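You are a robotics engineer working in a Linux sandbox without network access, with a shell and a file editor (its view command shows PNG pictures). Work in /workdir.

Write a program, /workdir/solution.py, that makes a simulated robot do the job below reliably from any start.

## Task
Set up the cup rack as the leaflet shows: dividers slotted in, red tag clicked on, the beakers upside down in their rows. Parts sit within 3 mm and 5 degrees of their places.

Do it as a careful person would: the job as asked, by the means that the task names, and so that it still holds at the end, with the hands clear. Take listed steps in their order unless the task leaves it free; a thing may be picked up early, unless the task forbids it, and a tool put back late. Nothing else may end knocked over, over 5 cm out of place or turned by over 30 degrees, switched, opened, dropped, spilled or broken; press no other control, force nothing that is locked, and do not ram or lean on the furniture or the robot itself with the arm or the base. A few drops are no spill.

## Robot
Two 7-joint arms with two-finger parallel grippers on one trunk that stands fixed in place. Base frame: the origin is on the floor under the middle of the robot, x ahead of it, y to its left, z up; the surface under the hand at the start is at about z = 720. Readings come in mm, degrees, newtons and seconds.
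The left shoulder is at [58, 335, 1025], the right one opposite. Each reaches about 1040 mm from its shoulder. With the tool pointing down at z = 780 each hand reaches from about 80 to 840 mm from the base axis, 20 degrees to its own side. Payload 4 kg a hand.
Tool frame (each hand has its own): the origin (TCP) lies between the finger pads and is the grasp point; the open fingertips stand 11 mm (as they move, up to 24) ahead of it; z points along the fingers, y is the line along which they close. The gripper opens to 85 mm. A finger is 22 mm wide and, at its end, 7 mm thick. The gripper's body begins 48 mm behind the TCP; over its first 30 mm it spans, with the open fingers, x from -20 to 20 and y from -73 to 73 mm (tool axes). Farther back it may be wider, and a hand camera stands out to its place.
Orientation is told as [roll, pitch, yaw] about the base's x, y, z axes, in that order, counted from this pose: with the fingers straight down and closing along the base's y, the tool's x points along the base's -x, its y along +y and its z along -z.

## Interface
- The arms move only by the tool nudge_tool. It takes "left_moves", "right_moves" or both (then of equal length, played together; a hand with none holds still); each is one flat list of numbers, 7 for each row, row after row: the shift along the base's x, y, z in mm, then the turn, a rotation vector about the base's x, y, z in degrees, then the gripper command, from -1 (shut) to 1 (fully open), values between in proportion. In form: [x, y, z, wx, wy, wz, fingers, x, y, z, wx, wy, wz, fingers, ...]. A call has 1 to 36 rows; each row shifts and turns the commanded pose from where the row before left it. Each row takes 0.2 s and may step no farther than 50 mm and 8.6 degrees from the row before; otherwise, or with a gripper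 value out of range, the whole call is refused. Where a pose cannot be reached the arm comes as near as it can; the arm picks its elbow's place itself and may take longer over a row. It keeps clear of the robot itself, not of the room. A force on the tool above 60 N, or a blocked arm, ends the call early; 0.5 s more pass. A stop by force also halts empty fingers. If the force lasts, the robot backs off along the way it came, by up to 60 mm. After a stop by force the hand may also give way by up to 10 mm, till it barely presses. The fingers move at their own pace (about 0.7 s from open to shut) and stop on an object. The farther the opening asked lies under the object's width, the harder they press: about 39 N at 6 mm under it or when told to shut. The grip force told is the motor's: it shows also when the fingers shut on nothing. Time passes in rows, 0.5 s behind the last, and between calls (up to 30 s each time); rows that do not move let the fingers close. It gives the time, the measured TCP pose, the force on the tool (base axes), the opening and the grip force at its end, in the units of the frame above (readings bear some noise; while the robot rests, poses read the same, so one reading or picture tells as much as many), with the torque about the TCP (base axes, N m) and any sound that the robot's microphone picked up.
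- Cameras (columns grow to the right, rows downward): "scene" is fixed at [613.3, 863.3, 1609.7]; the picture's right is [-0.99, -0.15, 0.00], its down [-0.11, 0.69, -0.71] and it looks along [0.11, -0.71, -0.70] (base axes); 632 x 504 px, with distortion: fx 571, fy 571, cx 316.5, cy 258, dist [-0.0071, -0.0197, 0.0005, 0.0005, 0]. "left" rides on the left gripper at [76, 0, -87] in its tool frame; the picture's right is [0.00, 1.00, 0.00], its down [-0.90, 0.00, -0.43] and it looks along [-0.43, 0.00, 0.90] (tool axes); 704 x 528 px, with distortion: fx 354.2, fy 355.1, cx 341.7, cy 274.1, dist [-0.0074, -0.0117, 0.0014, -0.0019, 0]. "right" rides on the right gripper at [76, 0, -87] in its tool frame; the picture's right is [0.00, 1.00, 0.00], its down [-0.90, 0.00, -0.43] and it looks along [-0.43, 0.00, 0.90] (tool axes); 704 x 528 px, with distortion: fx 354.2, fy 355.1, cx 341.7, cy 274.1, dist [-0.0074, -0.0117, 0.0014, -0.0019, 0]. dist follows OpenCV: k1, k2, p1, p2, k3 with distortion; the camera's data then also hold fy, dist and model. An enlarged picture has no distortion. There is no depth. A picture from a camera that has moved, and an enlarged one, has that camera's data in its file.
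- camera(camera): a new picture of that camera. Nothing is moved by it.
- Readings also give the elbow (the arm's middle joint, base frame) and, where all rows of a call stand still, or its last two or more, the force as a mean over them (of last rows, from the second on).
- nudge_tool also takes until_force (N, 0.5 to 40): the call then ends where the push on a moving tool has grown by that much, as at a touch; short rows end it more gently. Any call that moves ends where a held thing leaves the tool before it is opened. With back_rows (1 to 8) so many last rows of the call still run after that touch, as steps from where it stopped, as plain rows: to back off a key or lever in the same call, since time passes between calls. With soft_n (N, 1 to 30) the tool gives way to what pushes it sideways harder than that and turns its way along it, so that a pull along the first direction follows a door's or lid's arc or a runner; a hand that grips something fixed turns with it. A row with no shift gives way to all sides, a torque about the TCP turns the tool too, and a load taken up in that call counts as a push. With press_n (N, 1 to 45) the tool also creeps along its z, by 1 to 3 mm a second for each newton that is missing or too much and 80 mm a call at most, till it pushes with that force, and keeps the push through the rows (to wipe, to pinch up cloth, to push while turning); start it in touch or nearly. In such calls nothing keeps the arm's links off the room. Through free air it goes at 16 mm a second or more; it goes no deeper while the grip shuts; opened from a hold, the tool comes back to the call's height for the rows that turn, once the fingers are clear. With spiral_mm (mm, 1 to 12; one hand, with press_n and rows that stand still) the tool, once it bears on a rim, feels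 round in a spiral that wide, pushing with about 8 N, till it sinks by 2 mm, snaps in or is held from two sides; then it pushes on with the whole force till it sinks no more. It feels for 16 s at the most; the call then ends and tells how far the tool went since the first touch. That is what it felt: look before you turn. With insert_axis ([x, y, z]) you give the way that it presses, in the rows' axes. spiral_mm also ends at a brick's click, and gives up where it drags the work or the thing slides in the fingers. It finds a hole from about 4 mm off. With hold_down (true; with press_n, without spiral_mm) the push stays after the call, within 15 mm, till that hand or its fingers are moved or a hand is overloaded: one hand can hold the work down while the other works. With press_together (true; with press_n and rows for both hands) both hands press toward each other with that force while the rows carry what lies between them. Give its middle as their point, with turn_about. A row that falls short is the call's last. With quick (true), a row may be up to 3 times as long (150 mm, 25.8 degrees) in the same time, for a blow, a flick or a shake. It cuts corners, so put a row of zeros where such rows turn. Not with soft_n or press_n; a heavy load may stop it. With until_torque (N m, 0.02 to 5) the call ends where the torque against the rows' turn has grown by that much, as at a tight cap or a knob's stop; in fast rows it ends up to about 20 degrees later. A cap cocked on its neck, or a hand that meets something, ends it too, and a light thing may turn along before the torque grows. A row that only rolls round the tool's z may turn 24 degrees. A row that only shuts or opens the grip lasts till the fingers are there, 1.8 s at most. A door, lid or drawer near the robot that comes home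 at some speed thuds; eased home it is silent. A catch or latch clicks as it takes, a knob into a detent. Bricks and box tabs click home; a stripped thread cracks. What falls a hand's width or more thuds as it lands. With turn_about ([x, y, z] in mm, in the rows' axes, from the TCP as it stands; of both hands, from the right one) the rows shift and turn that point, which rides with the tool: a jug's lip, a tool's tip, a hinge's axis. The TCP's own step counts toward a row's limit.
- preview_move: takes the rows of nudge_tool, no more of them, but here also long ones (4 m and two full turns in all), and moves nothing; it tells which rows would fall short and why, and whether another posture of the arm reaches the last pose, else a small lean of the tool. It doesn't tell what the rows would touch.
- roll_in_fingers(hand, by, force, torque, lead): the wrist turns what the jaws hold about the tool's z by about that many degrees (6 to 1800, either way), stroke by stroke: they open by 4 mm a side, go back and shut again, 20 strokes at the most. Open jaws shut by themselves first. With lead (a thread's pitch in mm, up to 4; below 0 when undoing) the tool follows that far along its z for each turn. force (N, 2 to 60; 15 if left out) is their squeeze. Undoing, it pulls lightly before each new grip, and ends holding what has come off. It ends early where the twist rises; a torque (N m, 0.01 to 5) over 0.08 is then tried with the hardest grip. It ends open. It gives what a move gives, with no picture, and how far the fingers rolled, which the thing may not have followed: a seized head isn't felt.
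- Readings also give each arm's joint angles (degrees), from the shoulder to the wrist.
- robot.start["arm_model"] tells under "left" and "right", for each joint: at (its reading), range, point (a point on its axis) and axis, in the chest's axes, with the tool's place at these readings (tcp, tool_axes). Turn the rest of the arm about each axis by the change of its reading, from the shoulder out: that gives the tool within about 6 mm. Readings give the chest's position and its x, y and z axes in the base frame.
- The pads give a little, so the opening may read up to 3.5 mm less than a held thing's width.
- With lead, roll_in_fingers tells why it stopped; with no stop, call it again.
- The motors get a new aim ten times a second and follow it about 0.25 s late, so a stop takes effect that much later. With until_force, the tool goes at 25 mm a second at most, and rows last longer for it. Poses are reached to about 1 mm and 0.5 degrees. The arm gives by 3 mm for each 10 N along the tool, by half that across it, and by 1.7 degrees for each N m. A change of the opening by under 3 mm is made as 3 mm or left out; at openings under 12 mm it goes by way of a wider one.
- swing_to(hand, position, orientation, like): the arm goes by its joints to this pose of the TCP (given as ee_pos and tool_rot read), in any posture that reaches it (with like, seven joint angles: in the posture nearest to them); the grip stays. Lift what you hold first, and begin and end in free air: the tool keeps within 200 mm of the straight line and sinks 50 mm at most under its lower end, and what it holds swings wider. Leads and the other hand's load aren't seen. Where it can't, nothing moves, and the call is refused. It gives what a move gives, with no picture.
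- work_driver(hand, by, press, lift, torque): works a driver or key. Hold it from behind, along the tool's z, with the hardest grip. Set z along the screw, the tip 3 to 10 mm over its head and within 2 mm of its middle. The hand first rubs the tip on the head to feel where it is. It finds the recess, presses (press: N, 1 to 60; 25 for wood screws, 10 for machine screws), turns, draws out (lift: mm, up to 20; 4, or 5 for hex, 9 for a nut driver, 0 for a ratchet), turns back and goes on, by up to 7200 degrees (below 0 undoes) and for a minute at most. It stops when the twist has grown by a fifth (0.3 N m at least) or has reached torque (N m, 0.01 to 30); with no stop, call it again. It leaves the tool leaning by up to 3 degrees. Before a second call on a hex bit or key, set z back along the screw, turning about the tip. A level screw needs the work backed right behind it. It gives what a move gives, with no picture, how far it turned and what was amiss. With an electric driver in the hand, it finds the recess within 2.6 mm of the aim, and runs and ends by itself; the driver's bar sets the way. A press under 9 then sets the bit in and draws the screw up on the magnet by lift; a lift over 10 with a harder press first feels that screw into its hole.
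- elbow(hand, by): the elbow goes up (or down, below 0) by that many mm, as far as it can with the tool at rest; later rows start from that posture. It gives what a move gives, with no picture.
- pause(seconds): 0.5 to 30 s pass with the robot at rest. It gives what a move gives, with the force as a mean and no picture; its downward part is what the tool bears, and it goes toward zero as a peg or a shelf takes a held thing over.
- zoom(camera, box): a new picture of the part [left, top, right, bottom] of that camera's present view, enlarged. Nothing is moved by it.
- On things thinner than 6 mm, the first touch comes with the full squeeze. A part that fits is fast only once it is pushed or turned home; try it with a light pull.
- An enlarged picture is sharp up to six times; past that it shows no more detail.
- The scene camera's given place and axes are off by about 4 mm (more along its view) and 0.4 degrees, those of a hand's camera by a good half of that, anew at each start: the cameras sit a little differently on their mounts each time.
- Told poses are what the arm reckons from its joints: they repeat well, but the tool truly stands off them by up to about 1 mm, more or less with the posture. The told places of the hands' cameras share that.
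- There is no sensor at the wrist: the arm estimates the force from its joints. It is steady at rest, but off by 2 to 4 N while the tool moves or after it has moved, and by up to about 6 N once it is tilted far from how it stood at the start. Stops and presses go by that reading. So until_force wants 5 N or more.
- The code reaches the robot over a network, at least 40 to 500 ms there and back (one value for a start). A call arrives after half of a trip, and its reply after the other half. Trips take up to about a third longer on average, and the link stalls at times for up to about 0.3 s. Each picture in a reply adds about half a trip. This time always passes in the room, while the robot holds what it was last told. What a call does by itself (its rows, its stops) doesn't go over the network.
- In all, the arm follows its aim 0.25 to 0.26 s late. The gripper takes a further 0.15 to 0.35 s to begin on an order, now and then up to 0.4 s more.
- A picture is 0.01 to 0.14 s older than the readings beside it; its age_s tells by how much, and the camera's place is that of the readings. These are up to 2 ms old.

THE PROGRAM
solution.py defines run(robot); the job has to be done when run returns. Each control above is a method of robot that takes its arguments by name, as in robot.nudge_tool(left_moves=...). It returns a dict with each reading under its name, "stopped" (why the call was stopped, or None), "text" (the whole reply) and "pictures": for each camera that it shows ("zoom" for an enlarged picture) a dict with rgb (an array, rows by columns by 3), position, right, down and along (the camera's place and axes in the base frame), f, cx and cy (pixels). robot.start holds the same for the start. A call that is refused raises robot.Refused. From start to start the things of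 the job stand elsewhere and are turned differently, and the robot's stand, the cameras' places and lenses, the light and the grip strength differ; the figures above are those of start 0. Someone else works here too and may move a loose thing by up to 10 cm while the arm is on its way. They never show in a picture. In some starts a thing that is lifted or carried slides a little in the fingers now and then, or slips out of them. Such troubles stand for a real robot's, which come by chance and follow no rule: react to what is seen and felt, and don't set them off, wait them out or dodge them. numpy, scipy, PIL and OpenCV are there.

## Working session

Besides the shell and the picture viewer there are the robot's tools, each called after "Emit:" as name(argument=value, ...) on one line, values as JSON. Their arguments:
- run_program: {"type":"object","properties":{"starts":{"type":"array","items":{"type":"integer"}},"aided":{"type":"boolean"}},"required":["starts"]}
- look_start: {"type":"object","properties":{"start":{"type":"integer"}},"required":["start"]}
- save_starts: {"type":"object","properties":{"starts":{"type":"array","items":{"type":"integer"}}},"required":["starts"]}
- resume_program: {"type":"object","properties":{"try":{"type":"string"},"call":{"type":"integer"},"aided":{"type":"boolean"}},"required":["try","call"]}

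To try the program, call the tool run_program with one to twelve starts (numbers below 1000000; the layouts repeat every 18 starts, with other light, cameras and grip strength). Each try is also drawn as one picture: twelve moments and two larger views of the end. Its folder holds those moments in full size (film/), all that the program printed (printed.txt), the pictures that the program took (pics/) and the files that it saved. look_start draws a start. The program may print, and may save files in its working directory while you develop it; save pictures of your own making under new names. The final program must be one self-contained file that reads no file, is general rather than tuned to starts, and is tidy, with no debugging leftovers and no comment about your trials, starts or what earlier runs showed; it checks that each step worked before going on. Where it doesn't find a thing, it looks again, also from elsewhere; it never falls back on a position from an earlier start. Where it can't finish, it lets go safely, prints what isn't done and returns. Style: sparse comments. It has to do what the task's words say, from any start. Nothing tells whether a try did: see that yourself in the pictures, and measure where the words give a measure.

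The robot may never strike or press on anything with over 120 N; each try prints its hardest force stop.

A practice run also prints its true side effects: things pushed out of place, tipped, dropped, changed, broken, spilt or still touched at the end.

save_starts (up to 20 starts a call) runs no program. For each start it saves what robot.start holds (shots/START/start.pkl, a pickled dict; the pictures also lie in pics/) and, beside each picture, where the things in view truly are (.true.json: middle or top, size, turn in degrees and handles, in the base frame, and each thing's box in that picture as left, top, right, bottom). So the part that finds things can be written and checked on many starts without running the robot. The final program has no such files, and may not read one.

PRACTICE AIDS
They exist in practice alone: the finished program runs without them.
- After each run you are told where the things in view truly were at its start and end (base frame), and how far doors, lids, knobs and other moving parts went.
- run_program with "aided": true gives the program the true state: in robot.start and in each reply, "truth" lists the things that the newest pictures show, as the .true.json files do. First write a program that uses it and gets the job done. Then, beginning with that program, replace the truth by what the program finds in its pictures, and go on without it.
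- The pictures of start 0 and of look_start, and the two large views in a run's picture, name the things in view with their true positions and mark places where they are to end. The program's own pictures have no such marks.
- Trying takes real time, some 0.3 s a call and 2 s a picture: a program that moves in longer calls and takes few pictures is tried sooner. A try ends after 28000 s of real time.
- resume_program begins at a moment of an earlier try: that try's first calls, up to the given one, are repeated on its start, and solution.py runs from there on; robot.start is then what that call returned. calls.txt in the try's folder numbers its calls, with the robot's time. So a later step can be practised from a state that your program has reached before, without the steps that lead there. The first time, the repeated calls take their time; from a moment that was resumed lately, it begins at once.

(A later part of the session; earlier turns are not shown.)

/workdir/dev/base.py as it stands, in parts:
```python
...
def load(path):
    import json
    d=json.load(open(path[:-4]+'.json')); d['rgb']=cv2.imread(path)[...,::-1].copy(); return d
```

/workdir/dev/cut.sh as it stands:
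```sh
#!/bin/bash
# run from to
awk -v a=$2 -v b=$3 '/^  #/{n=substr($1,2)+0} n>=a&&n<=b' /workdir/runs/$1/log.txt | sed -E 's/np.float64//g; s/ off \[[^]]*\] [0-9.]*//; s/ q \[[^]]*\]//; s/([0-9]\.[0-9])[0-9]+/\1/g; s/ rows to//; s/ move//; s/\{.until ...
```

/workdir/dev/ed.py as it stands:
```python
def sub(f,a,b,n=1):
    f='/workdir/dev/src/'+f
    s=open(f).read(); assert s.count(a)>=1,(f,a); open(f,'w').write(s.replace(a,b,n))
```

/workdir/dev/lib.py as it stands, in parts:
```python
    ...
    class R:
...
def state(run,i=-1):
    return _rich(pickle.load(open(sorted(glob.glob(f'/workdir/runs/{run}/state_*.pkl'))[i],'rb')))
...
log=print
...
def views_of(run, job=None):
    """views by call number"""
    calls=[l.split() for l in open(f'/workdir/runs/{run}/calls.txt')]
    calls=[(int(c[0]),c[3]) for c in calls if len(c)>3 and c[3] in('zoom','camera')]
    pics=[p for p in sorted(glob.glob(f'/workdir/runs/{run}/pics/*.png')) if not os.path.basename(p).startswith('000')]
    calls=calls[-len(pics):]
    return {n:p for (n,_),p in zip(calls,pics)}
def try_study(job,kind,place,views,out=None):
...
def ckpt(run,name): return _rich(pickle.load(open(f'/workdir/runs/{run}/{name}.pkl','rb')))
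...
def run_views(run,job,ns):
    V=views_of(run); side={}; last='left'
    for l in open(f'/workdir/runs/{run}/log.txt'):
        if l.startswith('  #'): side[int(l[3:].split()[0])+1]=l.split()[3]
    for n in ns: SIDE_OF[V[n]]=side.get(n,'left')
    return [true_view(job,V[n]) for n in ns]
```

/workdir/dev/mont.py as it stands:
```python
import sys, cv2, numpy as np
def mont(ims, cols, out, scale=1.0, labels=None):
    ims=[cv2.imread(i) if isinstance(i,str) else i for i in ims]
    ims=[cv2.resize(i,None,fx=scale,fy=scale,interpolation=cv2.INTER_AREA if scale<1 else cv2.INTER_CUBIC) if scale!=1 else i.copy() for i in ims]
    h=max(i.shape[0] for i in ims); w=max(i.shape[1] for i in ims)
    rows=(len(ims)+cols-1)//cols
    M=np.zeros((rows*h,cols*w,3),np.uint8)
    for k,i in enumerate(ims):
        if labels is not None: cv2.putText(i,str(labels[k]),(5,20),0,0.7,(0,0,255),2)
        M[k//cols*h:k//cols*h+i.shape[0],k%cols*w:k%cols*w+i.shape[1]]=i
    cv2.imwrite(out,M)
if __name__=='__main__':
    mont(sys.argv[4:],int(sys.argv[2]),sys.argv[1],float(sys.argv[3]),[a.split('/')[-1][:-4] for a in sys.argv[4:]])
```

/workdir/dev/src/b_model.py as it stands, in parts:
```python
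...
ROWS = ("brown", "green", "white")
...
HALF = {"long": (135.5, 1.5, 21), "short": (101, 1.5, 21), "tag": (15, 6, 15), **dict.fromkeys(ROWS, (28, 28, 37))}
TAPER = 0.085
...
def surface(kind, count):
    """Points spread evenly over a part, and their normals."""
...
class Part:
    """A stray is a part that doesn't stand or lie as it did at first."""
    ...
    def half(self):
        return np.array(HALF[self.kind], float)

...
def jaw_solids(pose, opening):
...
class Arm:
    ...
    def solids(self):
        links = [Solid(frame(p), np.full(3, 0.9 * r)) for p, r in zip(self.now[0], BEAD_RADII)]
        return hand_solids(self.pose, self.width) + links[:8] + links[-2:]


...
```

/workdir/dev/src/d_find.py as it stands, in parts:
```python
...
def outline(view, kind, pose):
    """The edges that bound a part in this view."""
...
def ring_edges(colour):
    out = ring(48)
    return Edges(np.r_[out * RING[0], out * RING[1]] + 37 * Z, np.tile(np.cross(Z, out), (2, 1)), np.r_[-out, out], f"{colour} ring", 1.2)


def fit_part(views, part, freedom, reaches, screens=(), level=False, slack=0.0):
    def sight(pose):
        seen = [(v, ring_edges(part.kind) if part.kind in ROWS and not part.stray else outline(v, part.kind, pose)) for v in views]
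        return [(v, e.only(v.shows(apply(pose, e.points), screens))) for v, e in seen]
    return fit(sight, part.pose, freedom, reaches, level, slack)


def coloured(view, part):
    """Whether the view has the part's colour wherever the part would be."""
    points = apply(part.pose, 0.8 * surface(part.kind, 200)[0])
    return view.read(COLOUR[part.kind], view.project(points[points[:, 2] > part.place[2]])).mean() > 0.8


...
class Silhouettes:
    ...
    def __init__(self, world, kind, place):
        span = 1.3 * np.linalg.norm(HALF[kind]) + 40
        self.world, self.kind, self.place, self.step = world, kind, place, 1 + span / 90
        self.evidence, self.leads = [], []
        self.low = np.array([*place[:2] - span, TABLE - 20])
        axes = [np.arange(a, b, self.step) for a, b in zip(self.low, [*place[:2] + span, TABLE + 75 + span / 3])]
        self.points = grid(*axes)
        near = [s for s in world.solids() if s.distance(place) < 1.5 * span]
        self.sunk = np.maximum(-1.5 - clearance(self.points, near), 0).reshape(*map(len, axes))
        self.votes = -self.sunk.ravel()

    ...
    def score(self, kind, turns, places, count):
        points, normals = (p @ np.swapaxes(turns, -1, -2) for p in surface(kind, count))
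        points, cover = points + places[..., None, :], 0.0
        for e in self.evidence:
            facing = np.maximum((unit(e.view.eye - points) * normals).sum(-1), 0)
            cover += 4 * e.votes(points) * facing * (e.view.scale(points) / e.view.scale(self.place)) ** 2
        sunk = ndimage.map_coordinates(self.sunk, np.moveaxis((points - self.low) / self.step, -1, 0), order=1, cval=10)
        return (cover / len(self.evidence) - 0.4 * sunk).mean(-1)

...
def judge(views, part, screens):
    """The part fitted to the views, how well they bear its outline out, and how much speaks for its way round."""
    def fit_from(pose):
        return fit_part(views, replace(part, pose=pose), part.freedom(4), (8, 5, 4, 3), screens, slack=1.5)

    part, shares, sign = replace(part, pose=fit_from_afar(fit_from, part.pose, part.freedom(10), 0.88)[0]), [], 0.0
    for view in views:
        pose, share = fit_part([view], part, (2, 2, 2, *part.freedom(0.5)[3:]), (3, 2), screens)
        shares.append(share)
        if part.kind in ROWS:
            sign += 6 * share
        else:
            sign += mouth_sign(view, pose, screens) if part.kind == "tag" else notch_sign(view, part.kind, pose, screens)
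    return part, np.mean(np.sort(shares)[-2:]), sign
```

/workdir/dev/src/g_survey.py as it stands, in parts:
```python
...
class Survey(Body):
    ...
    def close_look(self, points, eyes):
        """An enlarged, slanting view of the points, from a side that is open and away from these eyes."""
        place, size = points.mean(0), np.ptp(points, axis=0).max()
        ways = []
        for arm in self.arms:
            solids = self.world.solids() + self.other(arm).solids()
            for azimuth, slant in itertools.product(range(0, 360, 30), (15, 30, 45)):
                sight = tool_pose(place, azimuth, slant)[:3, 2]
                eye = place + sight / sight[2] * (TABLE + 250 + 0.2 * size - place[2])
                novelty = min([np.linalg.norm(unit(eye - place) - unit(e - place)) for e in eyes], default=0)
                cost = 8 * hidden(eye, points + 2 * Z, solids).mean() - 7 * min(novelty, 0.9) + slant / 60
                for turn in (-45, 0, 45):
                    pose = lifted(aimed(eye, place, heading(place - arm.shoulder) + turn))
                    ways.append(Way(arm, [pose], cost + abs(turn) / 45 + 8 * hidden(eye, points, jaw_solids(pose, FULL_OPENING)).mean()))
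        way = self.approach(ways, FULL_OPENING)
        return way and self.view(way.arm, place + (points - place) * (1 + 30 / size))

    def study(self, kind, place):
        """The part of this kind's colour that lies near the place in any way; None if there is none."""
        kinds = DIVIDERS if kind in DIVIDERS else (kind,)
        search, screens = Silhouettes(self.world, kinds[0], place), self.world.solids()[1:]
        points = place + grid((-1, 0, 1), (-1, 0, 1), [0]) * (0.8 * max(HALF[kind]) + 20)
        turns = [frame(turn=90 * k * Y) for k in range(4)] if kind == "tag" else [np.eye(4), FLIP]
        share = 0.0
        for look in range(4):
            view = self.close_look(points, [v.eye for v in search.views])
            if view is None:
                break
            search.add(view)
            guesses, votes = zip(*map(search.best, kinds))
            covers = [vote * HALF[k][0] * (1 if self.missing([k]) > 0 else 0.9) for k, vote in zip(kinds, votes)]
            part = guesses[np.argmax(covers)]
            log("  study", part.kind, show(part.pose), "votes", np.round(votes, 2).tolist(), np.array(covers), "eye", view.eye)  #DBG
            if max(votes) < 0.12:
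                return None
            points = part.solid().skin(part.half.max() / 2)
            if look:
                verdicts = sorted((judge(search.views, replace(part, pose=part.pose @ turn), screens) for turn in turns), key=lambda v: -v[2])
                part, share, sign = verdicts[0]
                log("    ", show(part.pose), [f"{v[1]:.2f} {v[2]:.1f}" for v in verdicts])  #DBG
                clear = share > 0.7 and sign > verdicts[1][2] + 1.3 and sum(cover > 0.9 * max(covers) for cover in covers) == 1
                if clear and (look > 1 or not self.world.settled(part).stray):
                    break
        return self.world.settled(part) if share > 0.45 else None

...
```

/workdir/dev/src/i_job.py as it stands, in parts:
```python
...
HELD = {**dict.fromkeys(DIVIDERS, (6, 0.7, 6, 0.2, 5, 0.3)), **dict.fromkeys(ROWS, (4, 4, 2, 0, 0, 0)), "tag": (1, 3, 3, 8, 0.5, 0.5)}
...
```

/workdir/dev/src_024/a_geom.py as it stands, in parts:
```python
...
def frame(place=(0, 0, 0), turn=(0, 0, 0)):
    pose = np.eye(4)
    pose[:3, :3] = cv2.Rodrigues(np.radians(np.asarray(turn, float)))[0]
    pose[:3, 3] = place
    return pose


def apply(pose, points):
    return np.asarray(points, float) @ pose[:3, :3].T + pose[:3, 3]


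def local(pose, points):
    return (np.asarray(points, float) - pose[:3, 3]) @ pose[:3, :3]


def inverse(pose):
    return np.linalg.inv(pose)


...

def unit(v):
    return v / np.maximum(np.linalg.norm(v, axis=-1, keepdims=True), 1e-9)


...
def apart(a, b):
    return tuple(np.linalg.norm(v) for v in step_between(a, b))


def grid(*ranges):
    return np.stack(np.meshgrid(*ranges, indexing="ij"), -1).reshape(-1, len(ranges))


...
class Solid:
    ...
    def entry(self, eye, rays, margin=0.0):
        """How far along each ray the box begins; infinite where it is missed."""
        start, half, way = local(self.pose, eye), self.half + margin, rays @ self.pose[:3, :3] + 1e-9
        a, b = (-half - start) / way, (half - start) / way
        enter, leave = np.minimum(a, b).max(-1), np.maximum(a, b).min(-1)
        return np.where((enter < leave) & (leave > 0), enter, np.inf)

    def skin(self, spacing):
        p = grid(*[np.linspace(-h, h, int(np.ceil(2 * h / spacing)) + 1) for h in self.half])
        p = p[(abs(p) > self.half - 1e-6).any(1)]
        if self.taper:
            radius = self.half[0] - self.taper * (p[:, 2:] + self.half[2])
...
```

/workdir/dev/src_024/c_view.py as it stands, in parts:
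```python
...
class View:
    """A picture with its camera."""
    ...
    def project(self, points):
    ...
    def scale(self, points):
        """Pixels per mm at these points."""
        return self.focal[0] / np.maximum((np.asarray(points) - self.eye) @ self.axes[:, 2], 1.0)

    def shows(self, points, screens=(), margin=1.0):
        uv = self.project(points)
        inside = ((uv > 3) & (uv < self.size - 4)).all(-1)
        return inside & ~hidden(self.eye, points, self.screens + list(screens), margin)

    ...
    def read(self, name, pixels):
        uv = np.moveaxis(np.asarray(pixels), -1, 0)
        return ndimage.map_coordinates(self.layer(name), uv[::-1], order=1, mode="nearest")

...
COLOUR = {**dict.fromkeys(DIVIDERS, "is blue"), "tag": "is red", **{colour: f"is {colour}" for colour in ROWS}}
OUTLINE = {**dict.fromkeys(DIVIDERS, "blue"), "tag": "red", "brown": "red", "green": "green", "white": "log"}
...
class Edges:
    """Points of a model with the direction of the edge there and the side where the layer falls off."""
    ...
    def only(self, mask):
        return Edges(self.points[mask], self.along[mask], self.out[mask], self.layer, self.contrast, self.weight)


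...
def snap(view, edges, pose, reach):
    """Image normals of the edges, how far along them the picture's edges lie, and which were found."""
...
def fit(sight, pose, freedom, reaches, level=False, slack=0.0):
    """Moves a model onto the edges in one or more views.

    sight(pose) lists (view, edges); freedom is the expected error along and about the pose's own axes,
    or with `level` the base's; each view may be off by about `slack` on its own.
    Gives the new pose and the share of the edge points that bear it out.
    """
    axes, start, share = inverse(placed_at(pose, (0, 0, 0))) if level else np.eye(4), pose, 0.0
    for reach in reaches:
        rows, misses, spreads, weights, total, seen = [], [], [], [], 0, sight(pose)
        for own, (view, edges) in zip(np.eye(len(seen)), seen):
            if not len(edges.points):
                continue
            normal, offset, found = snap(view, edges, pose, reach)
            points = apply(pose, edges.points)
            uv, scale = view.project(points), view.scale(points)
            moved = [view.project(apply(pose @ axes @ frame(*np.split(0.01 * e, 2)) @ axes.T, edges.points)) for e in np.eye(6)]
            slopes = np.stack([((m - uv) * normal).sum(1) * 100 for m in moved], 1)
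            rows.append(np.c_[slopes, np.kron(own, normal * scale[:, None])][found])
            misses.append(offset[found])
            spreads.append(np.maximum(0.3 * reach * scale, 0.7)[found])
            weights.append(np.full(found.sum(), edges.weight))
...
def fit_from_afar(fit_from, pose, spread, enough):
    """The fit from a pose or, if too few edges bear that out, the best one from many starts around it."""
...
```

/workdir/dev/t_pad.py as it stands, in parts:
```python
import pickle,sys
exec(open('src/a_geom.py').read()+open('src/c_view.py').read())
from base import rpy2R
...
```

```bash
cd /workdir; dev/cut.sh 025_start3 538 640 220 | grep -v "^ #.*w 8[45]" | grep -v "rack \[" | grep "DROP\|noted\|take\|held\|stopped\|TROUBLE\|seated\|study" | head -32; echo;  dev/cut.sh 025_start7 374 395 250 | grep "DROP\|noted\|take\|held\|stopped\|TROUBLE\|seated\|study"; grep -n "rack \[" runs/025_start3/log.txt | awk '{print $5}' | tr -d '],' | tr '\n' ' '
```

```text
DROP white beaker 2 1.2 [625.8,-204.5,833.3] ypr [4.0,-0.3,-0.3]
TROUBLE white beaker 2: artificial drop
noted []
noted [('white',619,-385,761),('white',620,-311,761),('white',625,-224,764)]
take white right cost 2.2 [625.0,-224.2,763.8] ypr [-0.0,0.0,0.0] -> [624.1,-225.4,763.1] ypr [0.0,0.0,0.0] share 0.9 hold [-4.3,-1.1,37.3] ypr [15.0,-12.0,180.0] 47
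 held [6.2,-2.5,1.4] ypr [-0.0,0.0,0.0] share 0.9 views 1
 #559 930.6 right 10 [648.9 16.3 812.6] w 44.3 F [1.3 -0.1 1.1] uf8 stopped in row 6 (right hand)
 held [-0.3,0.0,0.3] ypr [-0.0,-0.0,0.0] share 1.0 views 1
 #563 936.1 right 10 [649. 16.3 812.1] w 44.3 F [0.4 -0.8 0.4] uf8 stopped in row 5 (right hand)
 held [-0.0,0.1,-0.2] ypr [0.0,-0.0,0.0] share 0.9 views 1
 #567 940.8 right 10 [648.9 16.4 812.2] w 44.3 F [-0.1 -1.9 0.7] uf8 stopped in row 6 (right hand)
TROUBLE white beaker 2: it does not go in
 #571 949.3 right 6 [615.5 -225.2 803.7] w 44.3 F [0. -1.4 0.5] uf7 stopped in row 6 (right hand)
noted []
noted [('white',619,-386,761),('white',619,-311,761),('white',625,-231,765)]
take white right cost 2.3 [624.7,-231.1,765.1] ypr [-0.0,0.0,0.0] -> [624.5,-231.9,765.1] ypr [-0.0,0.0,0.0] share 1.0 hold [-4.5,0.0,37.3] ypr [0.0,-12.0,180.0] 47
 held [1.5,-3.6,0.7] ypr [-0.0,0.0,0.0] share 1.0 views 1
 #590 975.9 right 10 [652.3 18. 809.3] w 46.1 F [-0.2 -0.5 -0.1] uf8 stopped in row 5 (right hand)
 held [0.5,0.7,-0.1] ypr [0.0,0.0,0.0] share 1.0 views 1
 #594 980.5 right 10 [651.9 17.8 809.5] w 46.1 F [-0.4 -1.9 0. ] uf8 stopped in row 5 (right hand)
 held [-0.2,-0.4,-0.4] ypr [0.0,0.0,0.0] share 1.0 views 1
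 #598 985.0 right 10 [652.1 18.1 809.7] w 46.1 F [0.2 -1.4 0. ] uf8 stopped in row 5 (right hand)
TROUBLE white beaker 2: it does not go in
 #602 994.2 right 6 [619.9 -229. 803.1] w 46.1 F [-0.3 -1.7 -0.4] uf7 stopped in row 6 (right hand)
noted []
noted [('white',619,-386,761),('white',620,-237,764),('white',620,-311,762)]
take white right cost 2.4 [620.2,-237.0,764.2] ypr [-0.0,0.0,0.0] -> [619.5,-237.3,764.2] ypr [-0.0,0.0,0.0] share 1.0 hold [-4.5,0.0,37.3] ypr [0.0,-12.0,180.0] 47
 held [0.2,-0.9,-0.0] ypr [0.0,-0.0,0.0] share 1.0 views 1
 #621 1020.8 right 10 [652. 17.5 807.8] w 46.4 F [-0.2 -0.3 1. ] uf8 stopped in row 5 (right hand)
 held [0.2,-0.7,0.4] ypr [-0.0,-0.0,0.0] share 1.0 views 1
 #625 1025.5 right 10 [651.5 17.9 807.6] w 46.4 F [0.3 -1.4 0.1] uf8 stopped in row 6 (right hand)
 held [-0.1,-0.1,-0.4] ypr [0.0,-0.0,0.0] share 1.0 views 1

DROP green beaker 3 2.6 [537.2,-503.1,841.9] ypr [35.9,0.5,0.2]
TROUBLE green beaker 3: artificial drop
noted [('white',335,-538,763)]
noted [('green',392,-689,764),('green',484,-541,768),('white',234,-645,762),('white',285,-590,762),('white',335,-535,761),('white',342,-744,761)]
take green right cost 1.9 [484.0,-540.8,768.3] ypr [-0.0,-0.0,0.0] -> [482.3,-544.2,770.2] ypr [-0.0,-0.0,0.0] share 0.3 hold [-3.9,2.2,37.3] ypr [-30.0,-12.0,180.0] 47
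TROUBLE green beaker 3: it is no longer where it was
noted [('white',335,-537,763)]
noted [('green',392,-689,764),('green',483,-541,768),('white',234,-645,762),('white',284,-590,762),('white',334,-535,762),('white',342,-744,761)]
take green right cost 1.9 [483.3,-541.1,768.4] ypr [-0.0,-0.0,0.0] -> [479.4,-544.9,769.5] ypr [-0.0,-0.0,0.0] share 0.4 hold [-3.9,2.2,37.3] ypr [-30.0,-12.0,180.0] 47
TROUBLE green beaker 3: it is no longer where it was
ypr 719.32 719.55 720.12 719.69 719.25 719.06 720.14 718.95 720.18 720.03 719.85 720.01 719.91 719.74 719.53 720.87 719.27 719.04 719.65 719.55 719.88 719.42 719.01 719.52 719.06 717.19 718.85 718.26 713.72 711.22 710.65 718.98 718.46 718.28 719.2 719.57 719.98 719.01 719.07 718.8 719.61 719.49 719.41 719.72 719.58 720.44 718.46 718.3 718.41 718.92 719.09 718.89 719.14 719.43 719.65 719.6 719.7 719.21 719.2 719.87 719.62 718.57 718.89 718.59 719.0 718.94 718.86 718.9 718.9 719.02 718.77 718.76 718.77 719.02 718.66 718.79 718.7 719.2 719.36 719.71 719.24 719.15 718.99 
```

```bash
cd /workdir; dev/cut.sh 025_start3 203 236 | grep "rack \["; python3 dev/mont.py /tmp/m.png 3 0.8 runs/025_start3/fit_2{22,27}.jpg runs/025_start3/fit_557.jpg 2>&1 | tail -1
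```

```text
 rack [725.9,-16.7,718.8] ypr [-89.7,-0.1,-0.2] share 0.8
 rack [726.8,-17.1,718.2] ypr [-89.6,-0.2,-0.3] share 0.8
 rack [727.7,-16.2,713.7] ypr [-89.7,-0.5,-0.4] share 0.8
 rack [728.4,-15.7,711.2] ypr [-89.6,-0.6,-0.4] share 0.8
 rack [728.5,-15.8,710.6] ypr [-89.6,-0.7,-0.5] share 0.8
```

View /tmp/m.png

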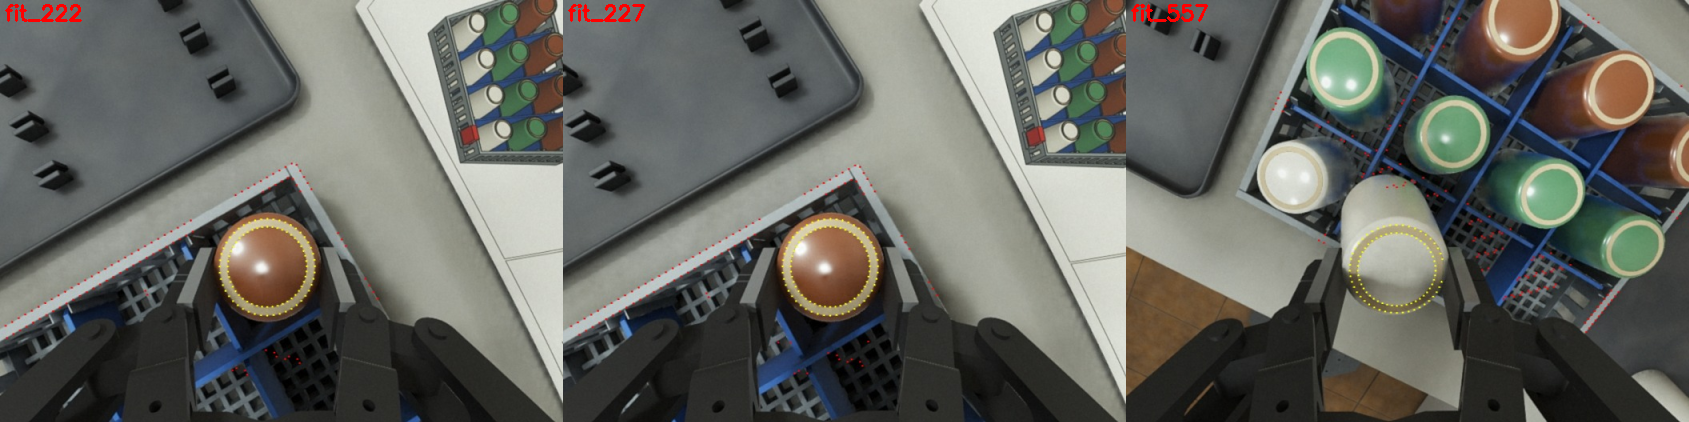

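```bash
cd /workdir; cat > /tmp/e.py <<'EOF'
exec(open('dev/ed.py').read())
# round solids
sub('a_geom.py','''        """How far along each ray the box begins; infinite where it is missed."""''','''        """How far along each ray it begins, a cone counted as a cylinder; infinite where it is missed."""''')
sub('a_geom.py','''        enter, leave = np.minimum(a, b).max(-1), np.maximum(a, b).min(-1)
''','''        enter, leave = np.minimum(a, b).max(-1), np.maximum(a, b).min(-1)
        if self.taper:
            speed = (way[..., :2] ** 2).sum(-1)
            nearest = -(way[..., :2] @ start[:2]) / speed
            chord = np.sqrt(np.maximum(nearest ** 2 + (half[0] ** 2 - start[:2] @ start[:2]) / speed, 0))
            enter, leave = np.maximum(enter, nearest - chord), np.minimum(leave, nearest + chord)
''')
sub('a_geom.py','''def unit(v):''','''def pivoted(pose, point, turn):
    return frame(point, turn) @ frame(-np.asarray(point)) @ pose


def unit(v):''')
# slack by view
sub('c_view.py','''        for own, (view, edges) in zip(np.eye(len(seen)), seen):
            if not len(edges.points):
                continue
''','''        for view, edges in seen:
            if not len(edges.points):
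                continue
            own = np.eye(len(seen))[[v for v, _ in seen].index(view)]
''')
s=open('dev/src/d_find.py').read()
a=s.index('def fit_part('); b=s.index('def coloured(')
s=s[:a]+'''def sight_of(views, part, screens):
    """The part's edges in each view: its outline, or the ring if it is a beaker; both for a stray beaker."""
    def sight(pose):
        for view in views:
            foot = part.kind in ROWS and unit(local(pose, view.eye) - 37 * Z)[2] > 0.25
            for edges in ([ring_edges(part.kind)] if foot else []) + ([outline(view, part.kind, pose)] if part.stray or not foot else []):
                yield view, edges.only(view.shows(apply(pose, edges.points), screens))
    return lambda pose: list(sight(pose))


def fit_part(views, part, freedom, reaches, screens=(), level=False, slack=0.0):
    return fit(sight_of(views, part, screens), part.pose, freedom, reaches, level, slack)


def fit_lean(views, beaker, axis):
    """A beaker's pose if it may have swung about the axis, with its foot staying in place."""
    sight, foot = sight_of(views, replace(beaker, stray=True), ()), apply(beaker.pose, 37 * Z)
    fits = [fit(sight, pivoted(beaker.pose, foot, angle * axis), (3, 3, 3, 4, 4, 0), (6, 4, 2, 1.5)) for angle in range(-32, 33, 8)]
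    log("  lean", [f"{apart(f[0], beaker.pose)[1]:.0f}:{f[1]:.2f}" for f in fits])  #DBG
    return max(fits, key=lambda f: f[1] - 0.004 * apart(f[0], beaker.pose)[1])


'''+s[b:]
open('dev/src/d_find.py','w').write(s)
sub('d_find.py','''    """Whether the view has the part's colour wherever the part would be."""
    points = apply(part.pose, 0.8 * surface(part.kind, 200)[0])
    return view.read(COLOUR[part.kind], view.project(points[points[:, 2] > part.place[2]])).mean() > 0.8
''','''    """Whether the view has the part's colour wherever it would show the part's upper half."""
    points = apply(part.pose, 0.8 * surface(part.kind, 200)[0])
    points = points[view.shows(points) & (points[:, 2] > part.place[2])]
    return not len(points) or view.read(COLOUR[part.kind], view.project(points)).mean() > (0.55 if part.kind == "white" else 0.72)
''')
sub('d_find.py','TABLE + 75 + span / 3]','TABLE + (160 if kind in ROWS else 75 + span / 3)]')
sub('d_find.py','''        return (cover / len(self.evidence) - 0.4 * sunk).mean(-1)''','''        solid = (kind not in ROWS) | (surface(kind, count)[1][:, 2] > -0.9)
        return (cover / len(self.evidence) - 0.4 * sunk * solid).mean(-1)''')
sub('d_find.py','''            sign += 6 * share
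''','''            sign += (share - 0.5) * sum(len(edges.points) for _, edges in sight_of([view], part, screens)(pose)) / 20
''')
sub('g_survey.py','(1 + 30 / size))','(1 + 60 / size))')
sub('g_survey.py','''        points = place + grid((-1, 0, 1), (-1, 0, 1), [0]) * (0.8 * max(HALF[kind]) + 20)
''','''        points = place + grid((-1, 0, 1), (-1, 0, 1), (0, 1)) * [*[0.8 * max(HALF[kind]) + 20] * 2, 90 if kind in ROWS else 30]
''')
EOF
python3 /tmp/e.py
cat > /tmp/t.py <<'EOF'
exec(open('/workdir/dev/lib.py').read())
for run,ck,kind,place,ns in [('025_start0','trouble_197','brown',[812,-240,735],[208,210,212]),('025_start0','trouble_508','green',[800,-300,735],[518,520,522]),
   ('025_start2','trouble_230','brown',[790,-50,735],None),('025_start2','trouble_493','white',[650,-125,735],None),('025_start4','trouble_448','white',[650,10,735],None)]:
    job=ckpt(run,ck); c=int(ck[-3:])
    if ns is None:
        ns=[]; 
        for l in open(f'/workdir/runs/{run}/log.txt'):
            if l.startswith('  #'): n=int(l[3:].split()[0])
            if l.startswith('  study') and n>c: ns.append(n+1)
            if l.startswith('found') and n>c: break
    print(run,kind,ns)
    job.world.loose=[p for p in job.world.loose if not p.stray and not(run=='025_start0' and ck=='trouble_197' and np.linalg.norm(p.place[:2]-[835,-257])<20)]
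    try_study(job,kind,place,run_views(run,job,ns),f'/tmp/o_{run[-1]}{kind}.png')
EOF
python3 /tmp/t.py | cut -c1-150;  python3 dev/mont.py /tmp/m.png 2 0.5 /tmp/o_*.png
```

```text
025_start0 brown [208, 210, 212]
  study brown [783.63, -245.65, 831.26] ypr [-119.95, 50.42, 177.46] votes [0.15] [4.2] eye [ 884.3 -156.5  985.8]
  study brown [820.24, -244.47, 821.48] ypr [35.54, -6.12, -31.54] votes [0.9] [25.3] eye [ 757.2 -356.5  984.6]
     [817.65, -244.31, 819.86] ypr [38.3, -9.77, -30.1] ['0.97 3.2', '0.78 1.5']
  study brown [819.06, -244.02, 820.77] ypr [8.87, -25.39, -17.52] votes [0.75] [21.1] eye [ 735.2 -195.7  983.6]
     [817.51, -244.6, 820.03] ypr [9.84, -23.34, -21.65] ['1.00 6.9', '0.76 0.6']
  => ('brown', '[817.51, -244.6, 820.03] ypr [9.84, -23.34, -21.65]', True)
025_start0 green [518, 520, 522]
  study green [811.14, -302.14, 749.41] ypr [-139.84, 49.42, -100.71] votes [0.85] [23.8] eye [ 774.8 -143.9  992.5]
  study green [810.4, -303.37, 748.22] ypr [95.83, 81.59, 139.17] votes [0.89] [24.9] eye [ 811.4 -365.1  981.9]
     [810.13, -303.45, 750.86] ypr [84.28, 79.85, 130.22] ['0.79 2.1', '0.46 -0.3']
  study green [810.52, -302.61, 750.21] ypr [-137.97, 11.55, -99.4] votes [0.73] [20.4] eye [ 572.2 -298.9  989. ]
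     [810.09, -303.56, 750.58] ypr [-136.57, 11.99, -96.18] ['0.75 1.5', '0.45 -1.5']
  => ('green', '[810.09, -303.56, 751.49] ypr [-136.57, 11.99, -96.18]', True)
025_start2 brown [241, 243, 245]
  study brown [799.67, -51.42, 763.09] ypr [-108.29, -38.72, 113.43] votes [1.11] [31.] eye [812.7 -98.5 991.3]
  study brown [797.87, -56.55, 775.82] ypr [14.98, 61.42, -162.05] votes [1.01] [28.2] eye [738.   62.1 987.4]
     [802.08, -56.15, 780.76] ypr [12.34, 45.66, 9.69] ['0.85 6.7', '0.49 -0.1']
  study brown [799.37, -56.87, 778.25] ypr [-52.89, 28.68, -31.29] votes [0.93] [26.] eye [ 611.9 -160.7  987.2]
     [800.94, -56.45, 779.21] ypr [-58.53, 30.52, -38.89] ['0.84 5.4', '0.51 -1.2']
  => ('brown', '[800.94, -56.45, 779.21] ypr [-58.53, 30.52, -38.89]', True)
025_start2 white [504, 506, 508]
  study white [663.58, -128.86, 773.03] ypr [-97.96, 0.82, -73.13] votes [0.68] [19.1] eye [604.7 -61.5 988.4]
  study white [665.12, -127.09, 779.65] ypr [-53.86, 46.56, -42.14] votes [0.7] [19.5] eye [ 560.1 -304.8  988.1]
     [662.53, -127.99, 781.62] ypr [-53.57, 45.61, -39.87] ['0.95 3.6', '0.69 1.5']
  study white [662.93, -127.72, 780.46] ypr [-62.72, 37.53, -46.75] votes [0.62] [17.4] eye [ 711.8 -154.1  989.2]
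     [663.96, -127.53, 781.22] ypr [-66.26, 36.8, -48.3] ['0.96 6.7', '0.66 1.1']
  => ('white', '[663.96, -127.53, 781.22] ypr [-66.26, 36.8, -48.3]', True)
025_start4 white [459, 461, 463]
  study white [663.24, -2.69, 772.77] ypr [64.29, -52.34, 19.34] votes [1.34] [37.5] eye [588.9  60.9 987.7]
  study white [661.49, -1.72, 777.3] ypr [-113.16, 50.39, -19.15] votes [0.85] [23.9] eye [ 721.3 -105.9  983.1]
     [661.61, -5.05, 780.18] ypr [-121.05, 54.7, -26.13] ['0.96 6.5', '0.68 1.7']
  study white [662.17, -1.91, 779.42] ypr [-118.18, 49.24, -23.66] votes [0.67] [18.9] eye [ 478.  -105.   986.2]
     [661.44, -4.82, 779.67] ypr [-123.57, 53.91, -28.21] ['0.97 10.9', '0.72 2.1']
  => ('white', '[661.44, -4.82, 779.67] ypr [-123.57, 53.91, -28.21]', True)
```

View /tmp/m.png

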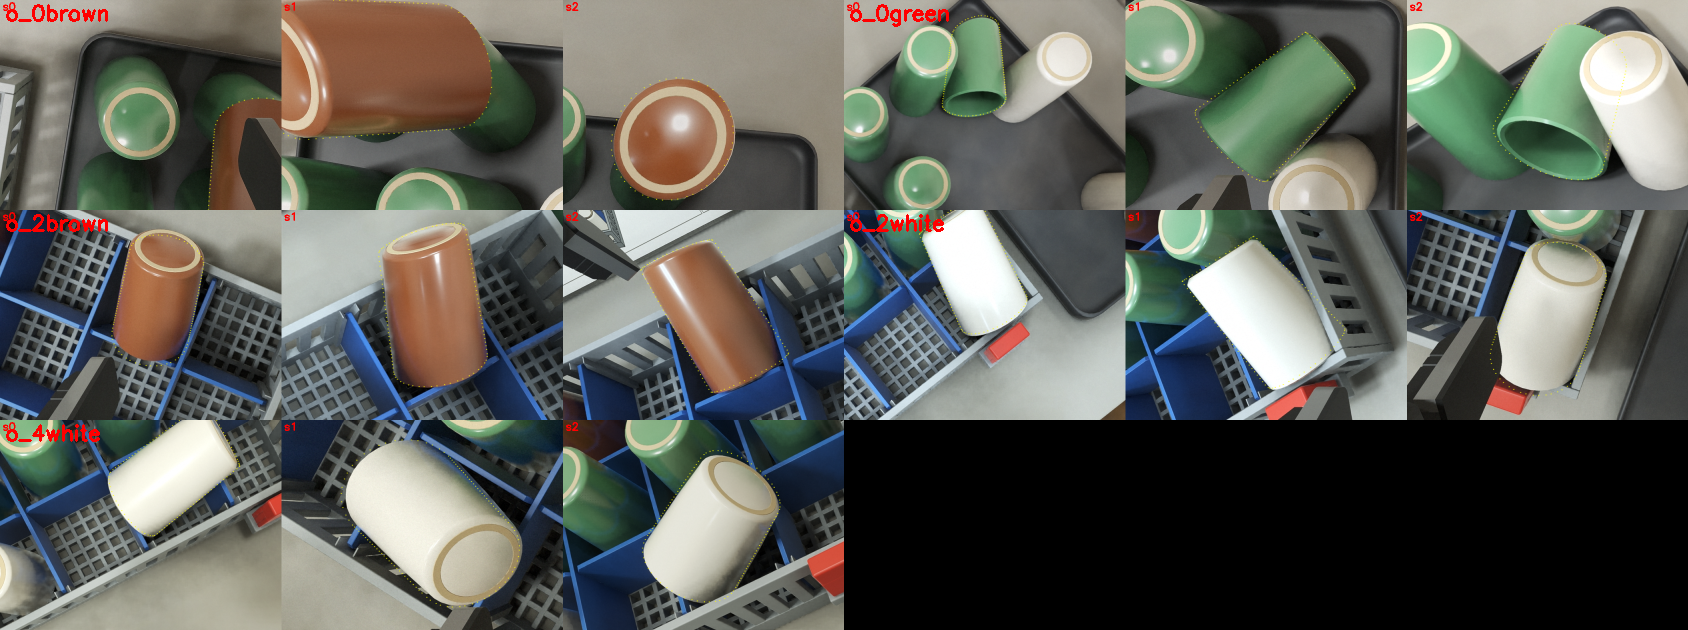

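```bash
cd /workdir; cat > /tmp/t.py <<'EOF'
exec(open('/workdir/dev/lib.py').read())
log=lambda *a:None
for run,ck,kind,place,ns in [('025_start0','trouble_197','brown',[812,-240,735],[208,210,212]),('025_start0','trouble_508','green',[800,-300,735],[518,520,522]),('025_start2','trouble_230','brown',[790,-50,735],[241,243,245]),('025_start2','trouble_493','white',[650,-125,735],[504,506,508])]:
    job=ckpt(run,ck)
    job.world.loose=[p for p in job.world.loose if not p.stray and not(ck=='trouble_197' and np.linalg.norm(p.place[:2]-[835,-257])<20)]
    views=run_views(run,job,ns)
    p=try_study(job,kind,place,views)
    for v in views:
        eye=local(p.pose,v.eye); 
        if abs(unit(eye)[2])>0.75: continue
        side=unit(np.cross(Z,eye)); zs=np.arange(-33,34,6.0); R=[]
        for k in (-1,1):
            r=28-TAPER*(zs+37)
            e=Edges(k*side*r[:,None]+zs[:,None]*Z,np.tile(Z,(len(zs),1)),np.tile(k*side,(len(zs),1)),OUTLINE[kind],2.5)
            n,off,found=snap(v,e,p.pose,4); ok=found&v.shows(apply(p.pose,e.points),job.world.solids()[1:])
            R.append(np.where(ok,r+off/v.scale(apply(p.pose,e.points)),np.nan))
        print(kind,np.mean(R,0).round(1))
print(zs, r)
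EOF
python3 /tmp/t.py | grep -v "=>"
```

```text
brown [nan nan nan nan nan nan nan nan nan nan nan nan]
brown [ nan  nan 26.4 26.  25.5  nan  nan  nan  nan  nan  nan  nan]
green [27.7  nan  nan  nan  nan  nan  nan  nan  nan  nan  nan  nan]
green [ nan  nan  nan  nan  nan  nan 24.7 24.1 23.8 23.1 22.6 22.1]
green [nan nan nan nan nan nan nan nan nan nan nan nan]
brown [ nan  nan 26.9 26.3 27.  27.  26.9 24.8 24.2 23.1 23.  22.1]
brown [26.2 27.2 25.8 25.2 25.7 25.7 24.6 24.  23.9 23.  22.2 21.6]
brown [ nan  nan  nan  nan 27.3 25.2 25.4 24.2 23.3 22.8  nan  nan]
white [ nan 27.1 26.5  nan 27.1 26.  24.8 24.1 23.4 22.8  nan  nan]
white [ nan  nan  nan  nan  nan  nan 24.8 24.2 23.5 22.9 22.3 21.4]
white [ nan  nan  nan  nan 26.1 25.6 25.2 24.7 24.1 23.5 22.9 22.2]
[-33. -27. -21. -15.  -9.  -3.   3.   9.  15.  21.  27.  33.] [27.7 27.1 26.6 26.1 25.6 25.1 24.6 24.1 23.6 23.1 22.6 22.1]
```

```bash
cd /workdir; cat > /tmp/t.py <<'EOF'
exec(open('/workdir/dev/lib.py').read())
log=lambda *a:None
def held_views(run):
    job=state(run,0); V=views_of(run); out=[]; kind=None
    for l in open(f'/workdir/runs/{run}/log.txt'):
        if l.startswith('  #'): n=int(l[3:].split()[0]); side=l.split()[3]; w=float(re.search(r' w ([\d.]+)',l).group(1))
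        if l.startswith('take '): kind=l.split()[1]
        if l.startswith('  held') and kind in ROWS:
            arm=job.arms[side=='right']; pic=load(V[n+1]); v=View(pic)
            lens=frame(arm.lens.eye); lens[:3,:3]=arm.lens.axes; cam=frame(v.eye); cam[:3,:3]=v.axes
            tool=cam@inverse(lens)
            yield n+1,kind,View(pic,tool[:3,:3]@arm.camera_error,jaw_solids(tool,w)),tool
for run in sys.argv[1:]:
    out=[]
    for n,kind,v,tool in held_views(run):
        p=Part(kind,frame(apply(tool,22*Z)-16*Z)); fr=np.array(HELD[kind])
        pose,share=fit_from_afar(lambda at: fit_part([v],replace(p,pose=at),fr,(8,5,3,1.5)),p.pose,2*fr,0.65)
        lean,s2=fit_lean([v],replace(p,pose=pose),tool[:3,1])
        out.append(f"{n}{kind[0]}:{share:.1f}/{apart(lean,pose)[1]:.0f}°{s2:.2f}")
    print(run,' '.join(out))
EOF
python3 /tmp/t.py 025_start3 025_start2 022_start27 022_start31 022_start32 022_start33 022_start20
```

```text
025_start3 206b:1.0/1°0.98 222b:1.0/4°0.95 227b:1.0/0°0.96 231b:1.0/1°0.95 254b:1.0/7°0.80 296b:1.0/1°0.97 312b:1.0/0°0.91 336b:0.9/1°0.86 352b:1.0/9°0.90 367b:1.0/2°0.90 383g:1.0/7°0.90 399g:1.0/2°0.65 416g:0.9/4°0.69 456g:1.0/15°0.85 472g:0.9/5°0.75 489g:1.0/8°0.87 506g:1.0/6°0.70 522w:1.0/1°0.92 557w:1.0/8°0.93 561w:0.9/8°0.93 565w:1.0/8°0.94 588w:1.0/7°0.95 592w:1.0/8°0.93 596w:1.0/7°0.94 619w:1.0/6°0.94 623w:1.0/6°0.93 627w:1.0/6°0.93 650w:1.0/2°0.91 666w:1.0/2°0.91 682w:1.0/1°0.89
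025_start2 213b:0.9/2°0.97 279b:1.0/2°0.93 283b:0.9/2°0.85 287b:0.8/19°0.88 327b:1.0/5°0.87 343b:1.0/11°0.86 359b:0.9/13°0.80 376b:1.0/0°0.91 393g:1.0/9°0.91 409g:1.0/1°0.72 443g:0.9/2°0.76 459g:1.0/14°0.81 475w:1.0/1°0.85 543w:1.0/4°0.98 547w:1.0/12°0.99 551w:0.9/20°0.94 613w:1.0/0°0.88 631w:1.0/1°0.90 647w:1.0/1°0.89
022_start27 185b:1.0/5°0.90 201b:0.9/9°0.83 217b:0.9/1°0.91 232b:1.0/1°0.81 248g:1.0/1°0.67 264g:1.0/1°0.75 280g:1.0/6°0.86 297g:1.0/14°0.85 314w:1.0/1°0.92 332w:1.0/1°0.85 349w:1.0/1°0.87 366w:1.0/1°0.85
022_start31 161b:1.0/1°0.97 179b:1.0/8°0.79 196b:1.0/8°0.90 212b:1.0/1°0.89 229b:1.0/0°0.86 245g:0.9/1°0.69 262g:0.9/1°0.74 279g:1.0/14°0.81 296g:1.0/14°0.81 314w:1.0/1°0.94 330w:1.0/1°0.96 346w:1.0/1°0.92 361w:1.0/1°0.88
022_start32 164b:1.0/1°0.99 181b:1.0/2°0.85 198b:1.0/9°0.92 213b:1.0/9°0.92 227b:1.0/2°0.87 243b:1.0/12°0.85 257b:1.0/1°0.86 273g:1.0/14°0.86 289g:1.0/1°0.75 306g:1.0/1°0.77 321g:1.0/13°0.80 336w:1.0/1°0.90 353w:1.0/1°0.90 369w:1.0/0°0.91 385w:1.0/1°0.90
022_start33 181b:1.0/2°0.95 197b:1.0/1°0.89 213b:1.0/0°0.95 229b:1.0/1°0.93 246g:1.0/2°0.68 262g:1.0/1°0.71 277g:1.0/2°0.72 293g:0.9/4°0.75 308g:1.0/1°0.76 323w:0.9/1°0.90 339w:1.0/1°0.92 354w:1.0/1°0.89 369w:1.0/1°0.88
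022_start20 189b:1.0/0°0.97 206b:1.0/6°0.80 223b:1.0/2°0.84 239b:1.0/1°0.85 255b:1.0/1°0.86 271g:1.0/8°0.91 287g:1.0/1°0.71 303g:1.0/1°0.73 320g:1.0/14°0.78 335w:1.0/1°0.94 351w:1.0/1°0.90 367w:1.0/1°0.92 384w:1.0/1°0.88
```

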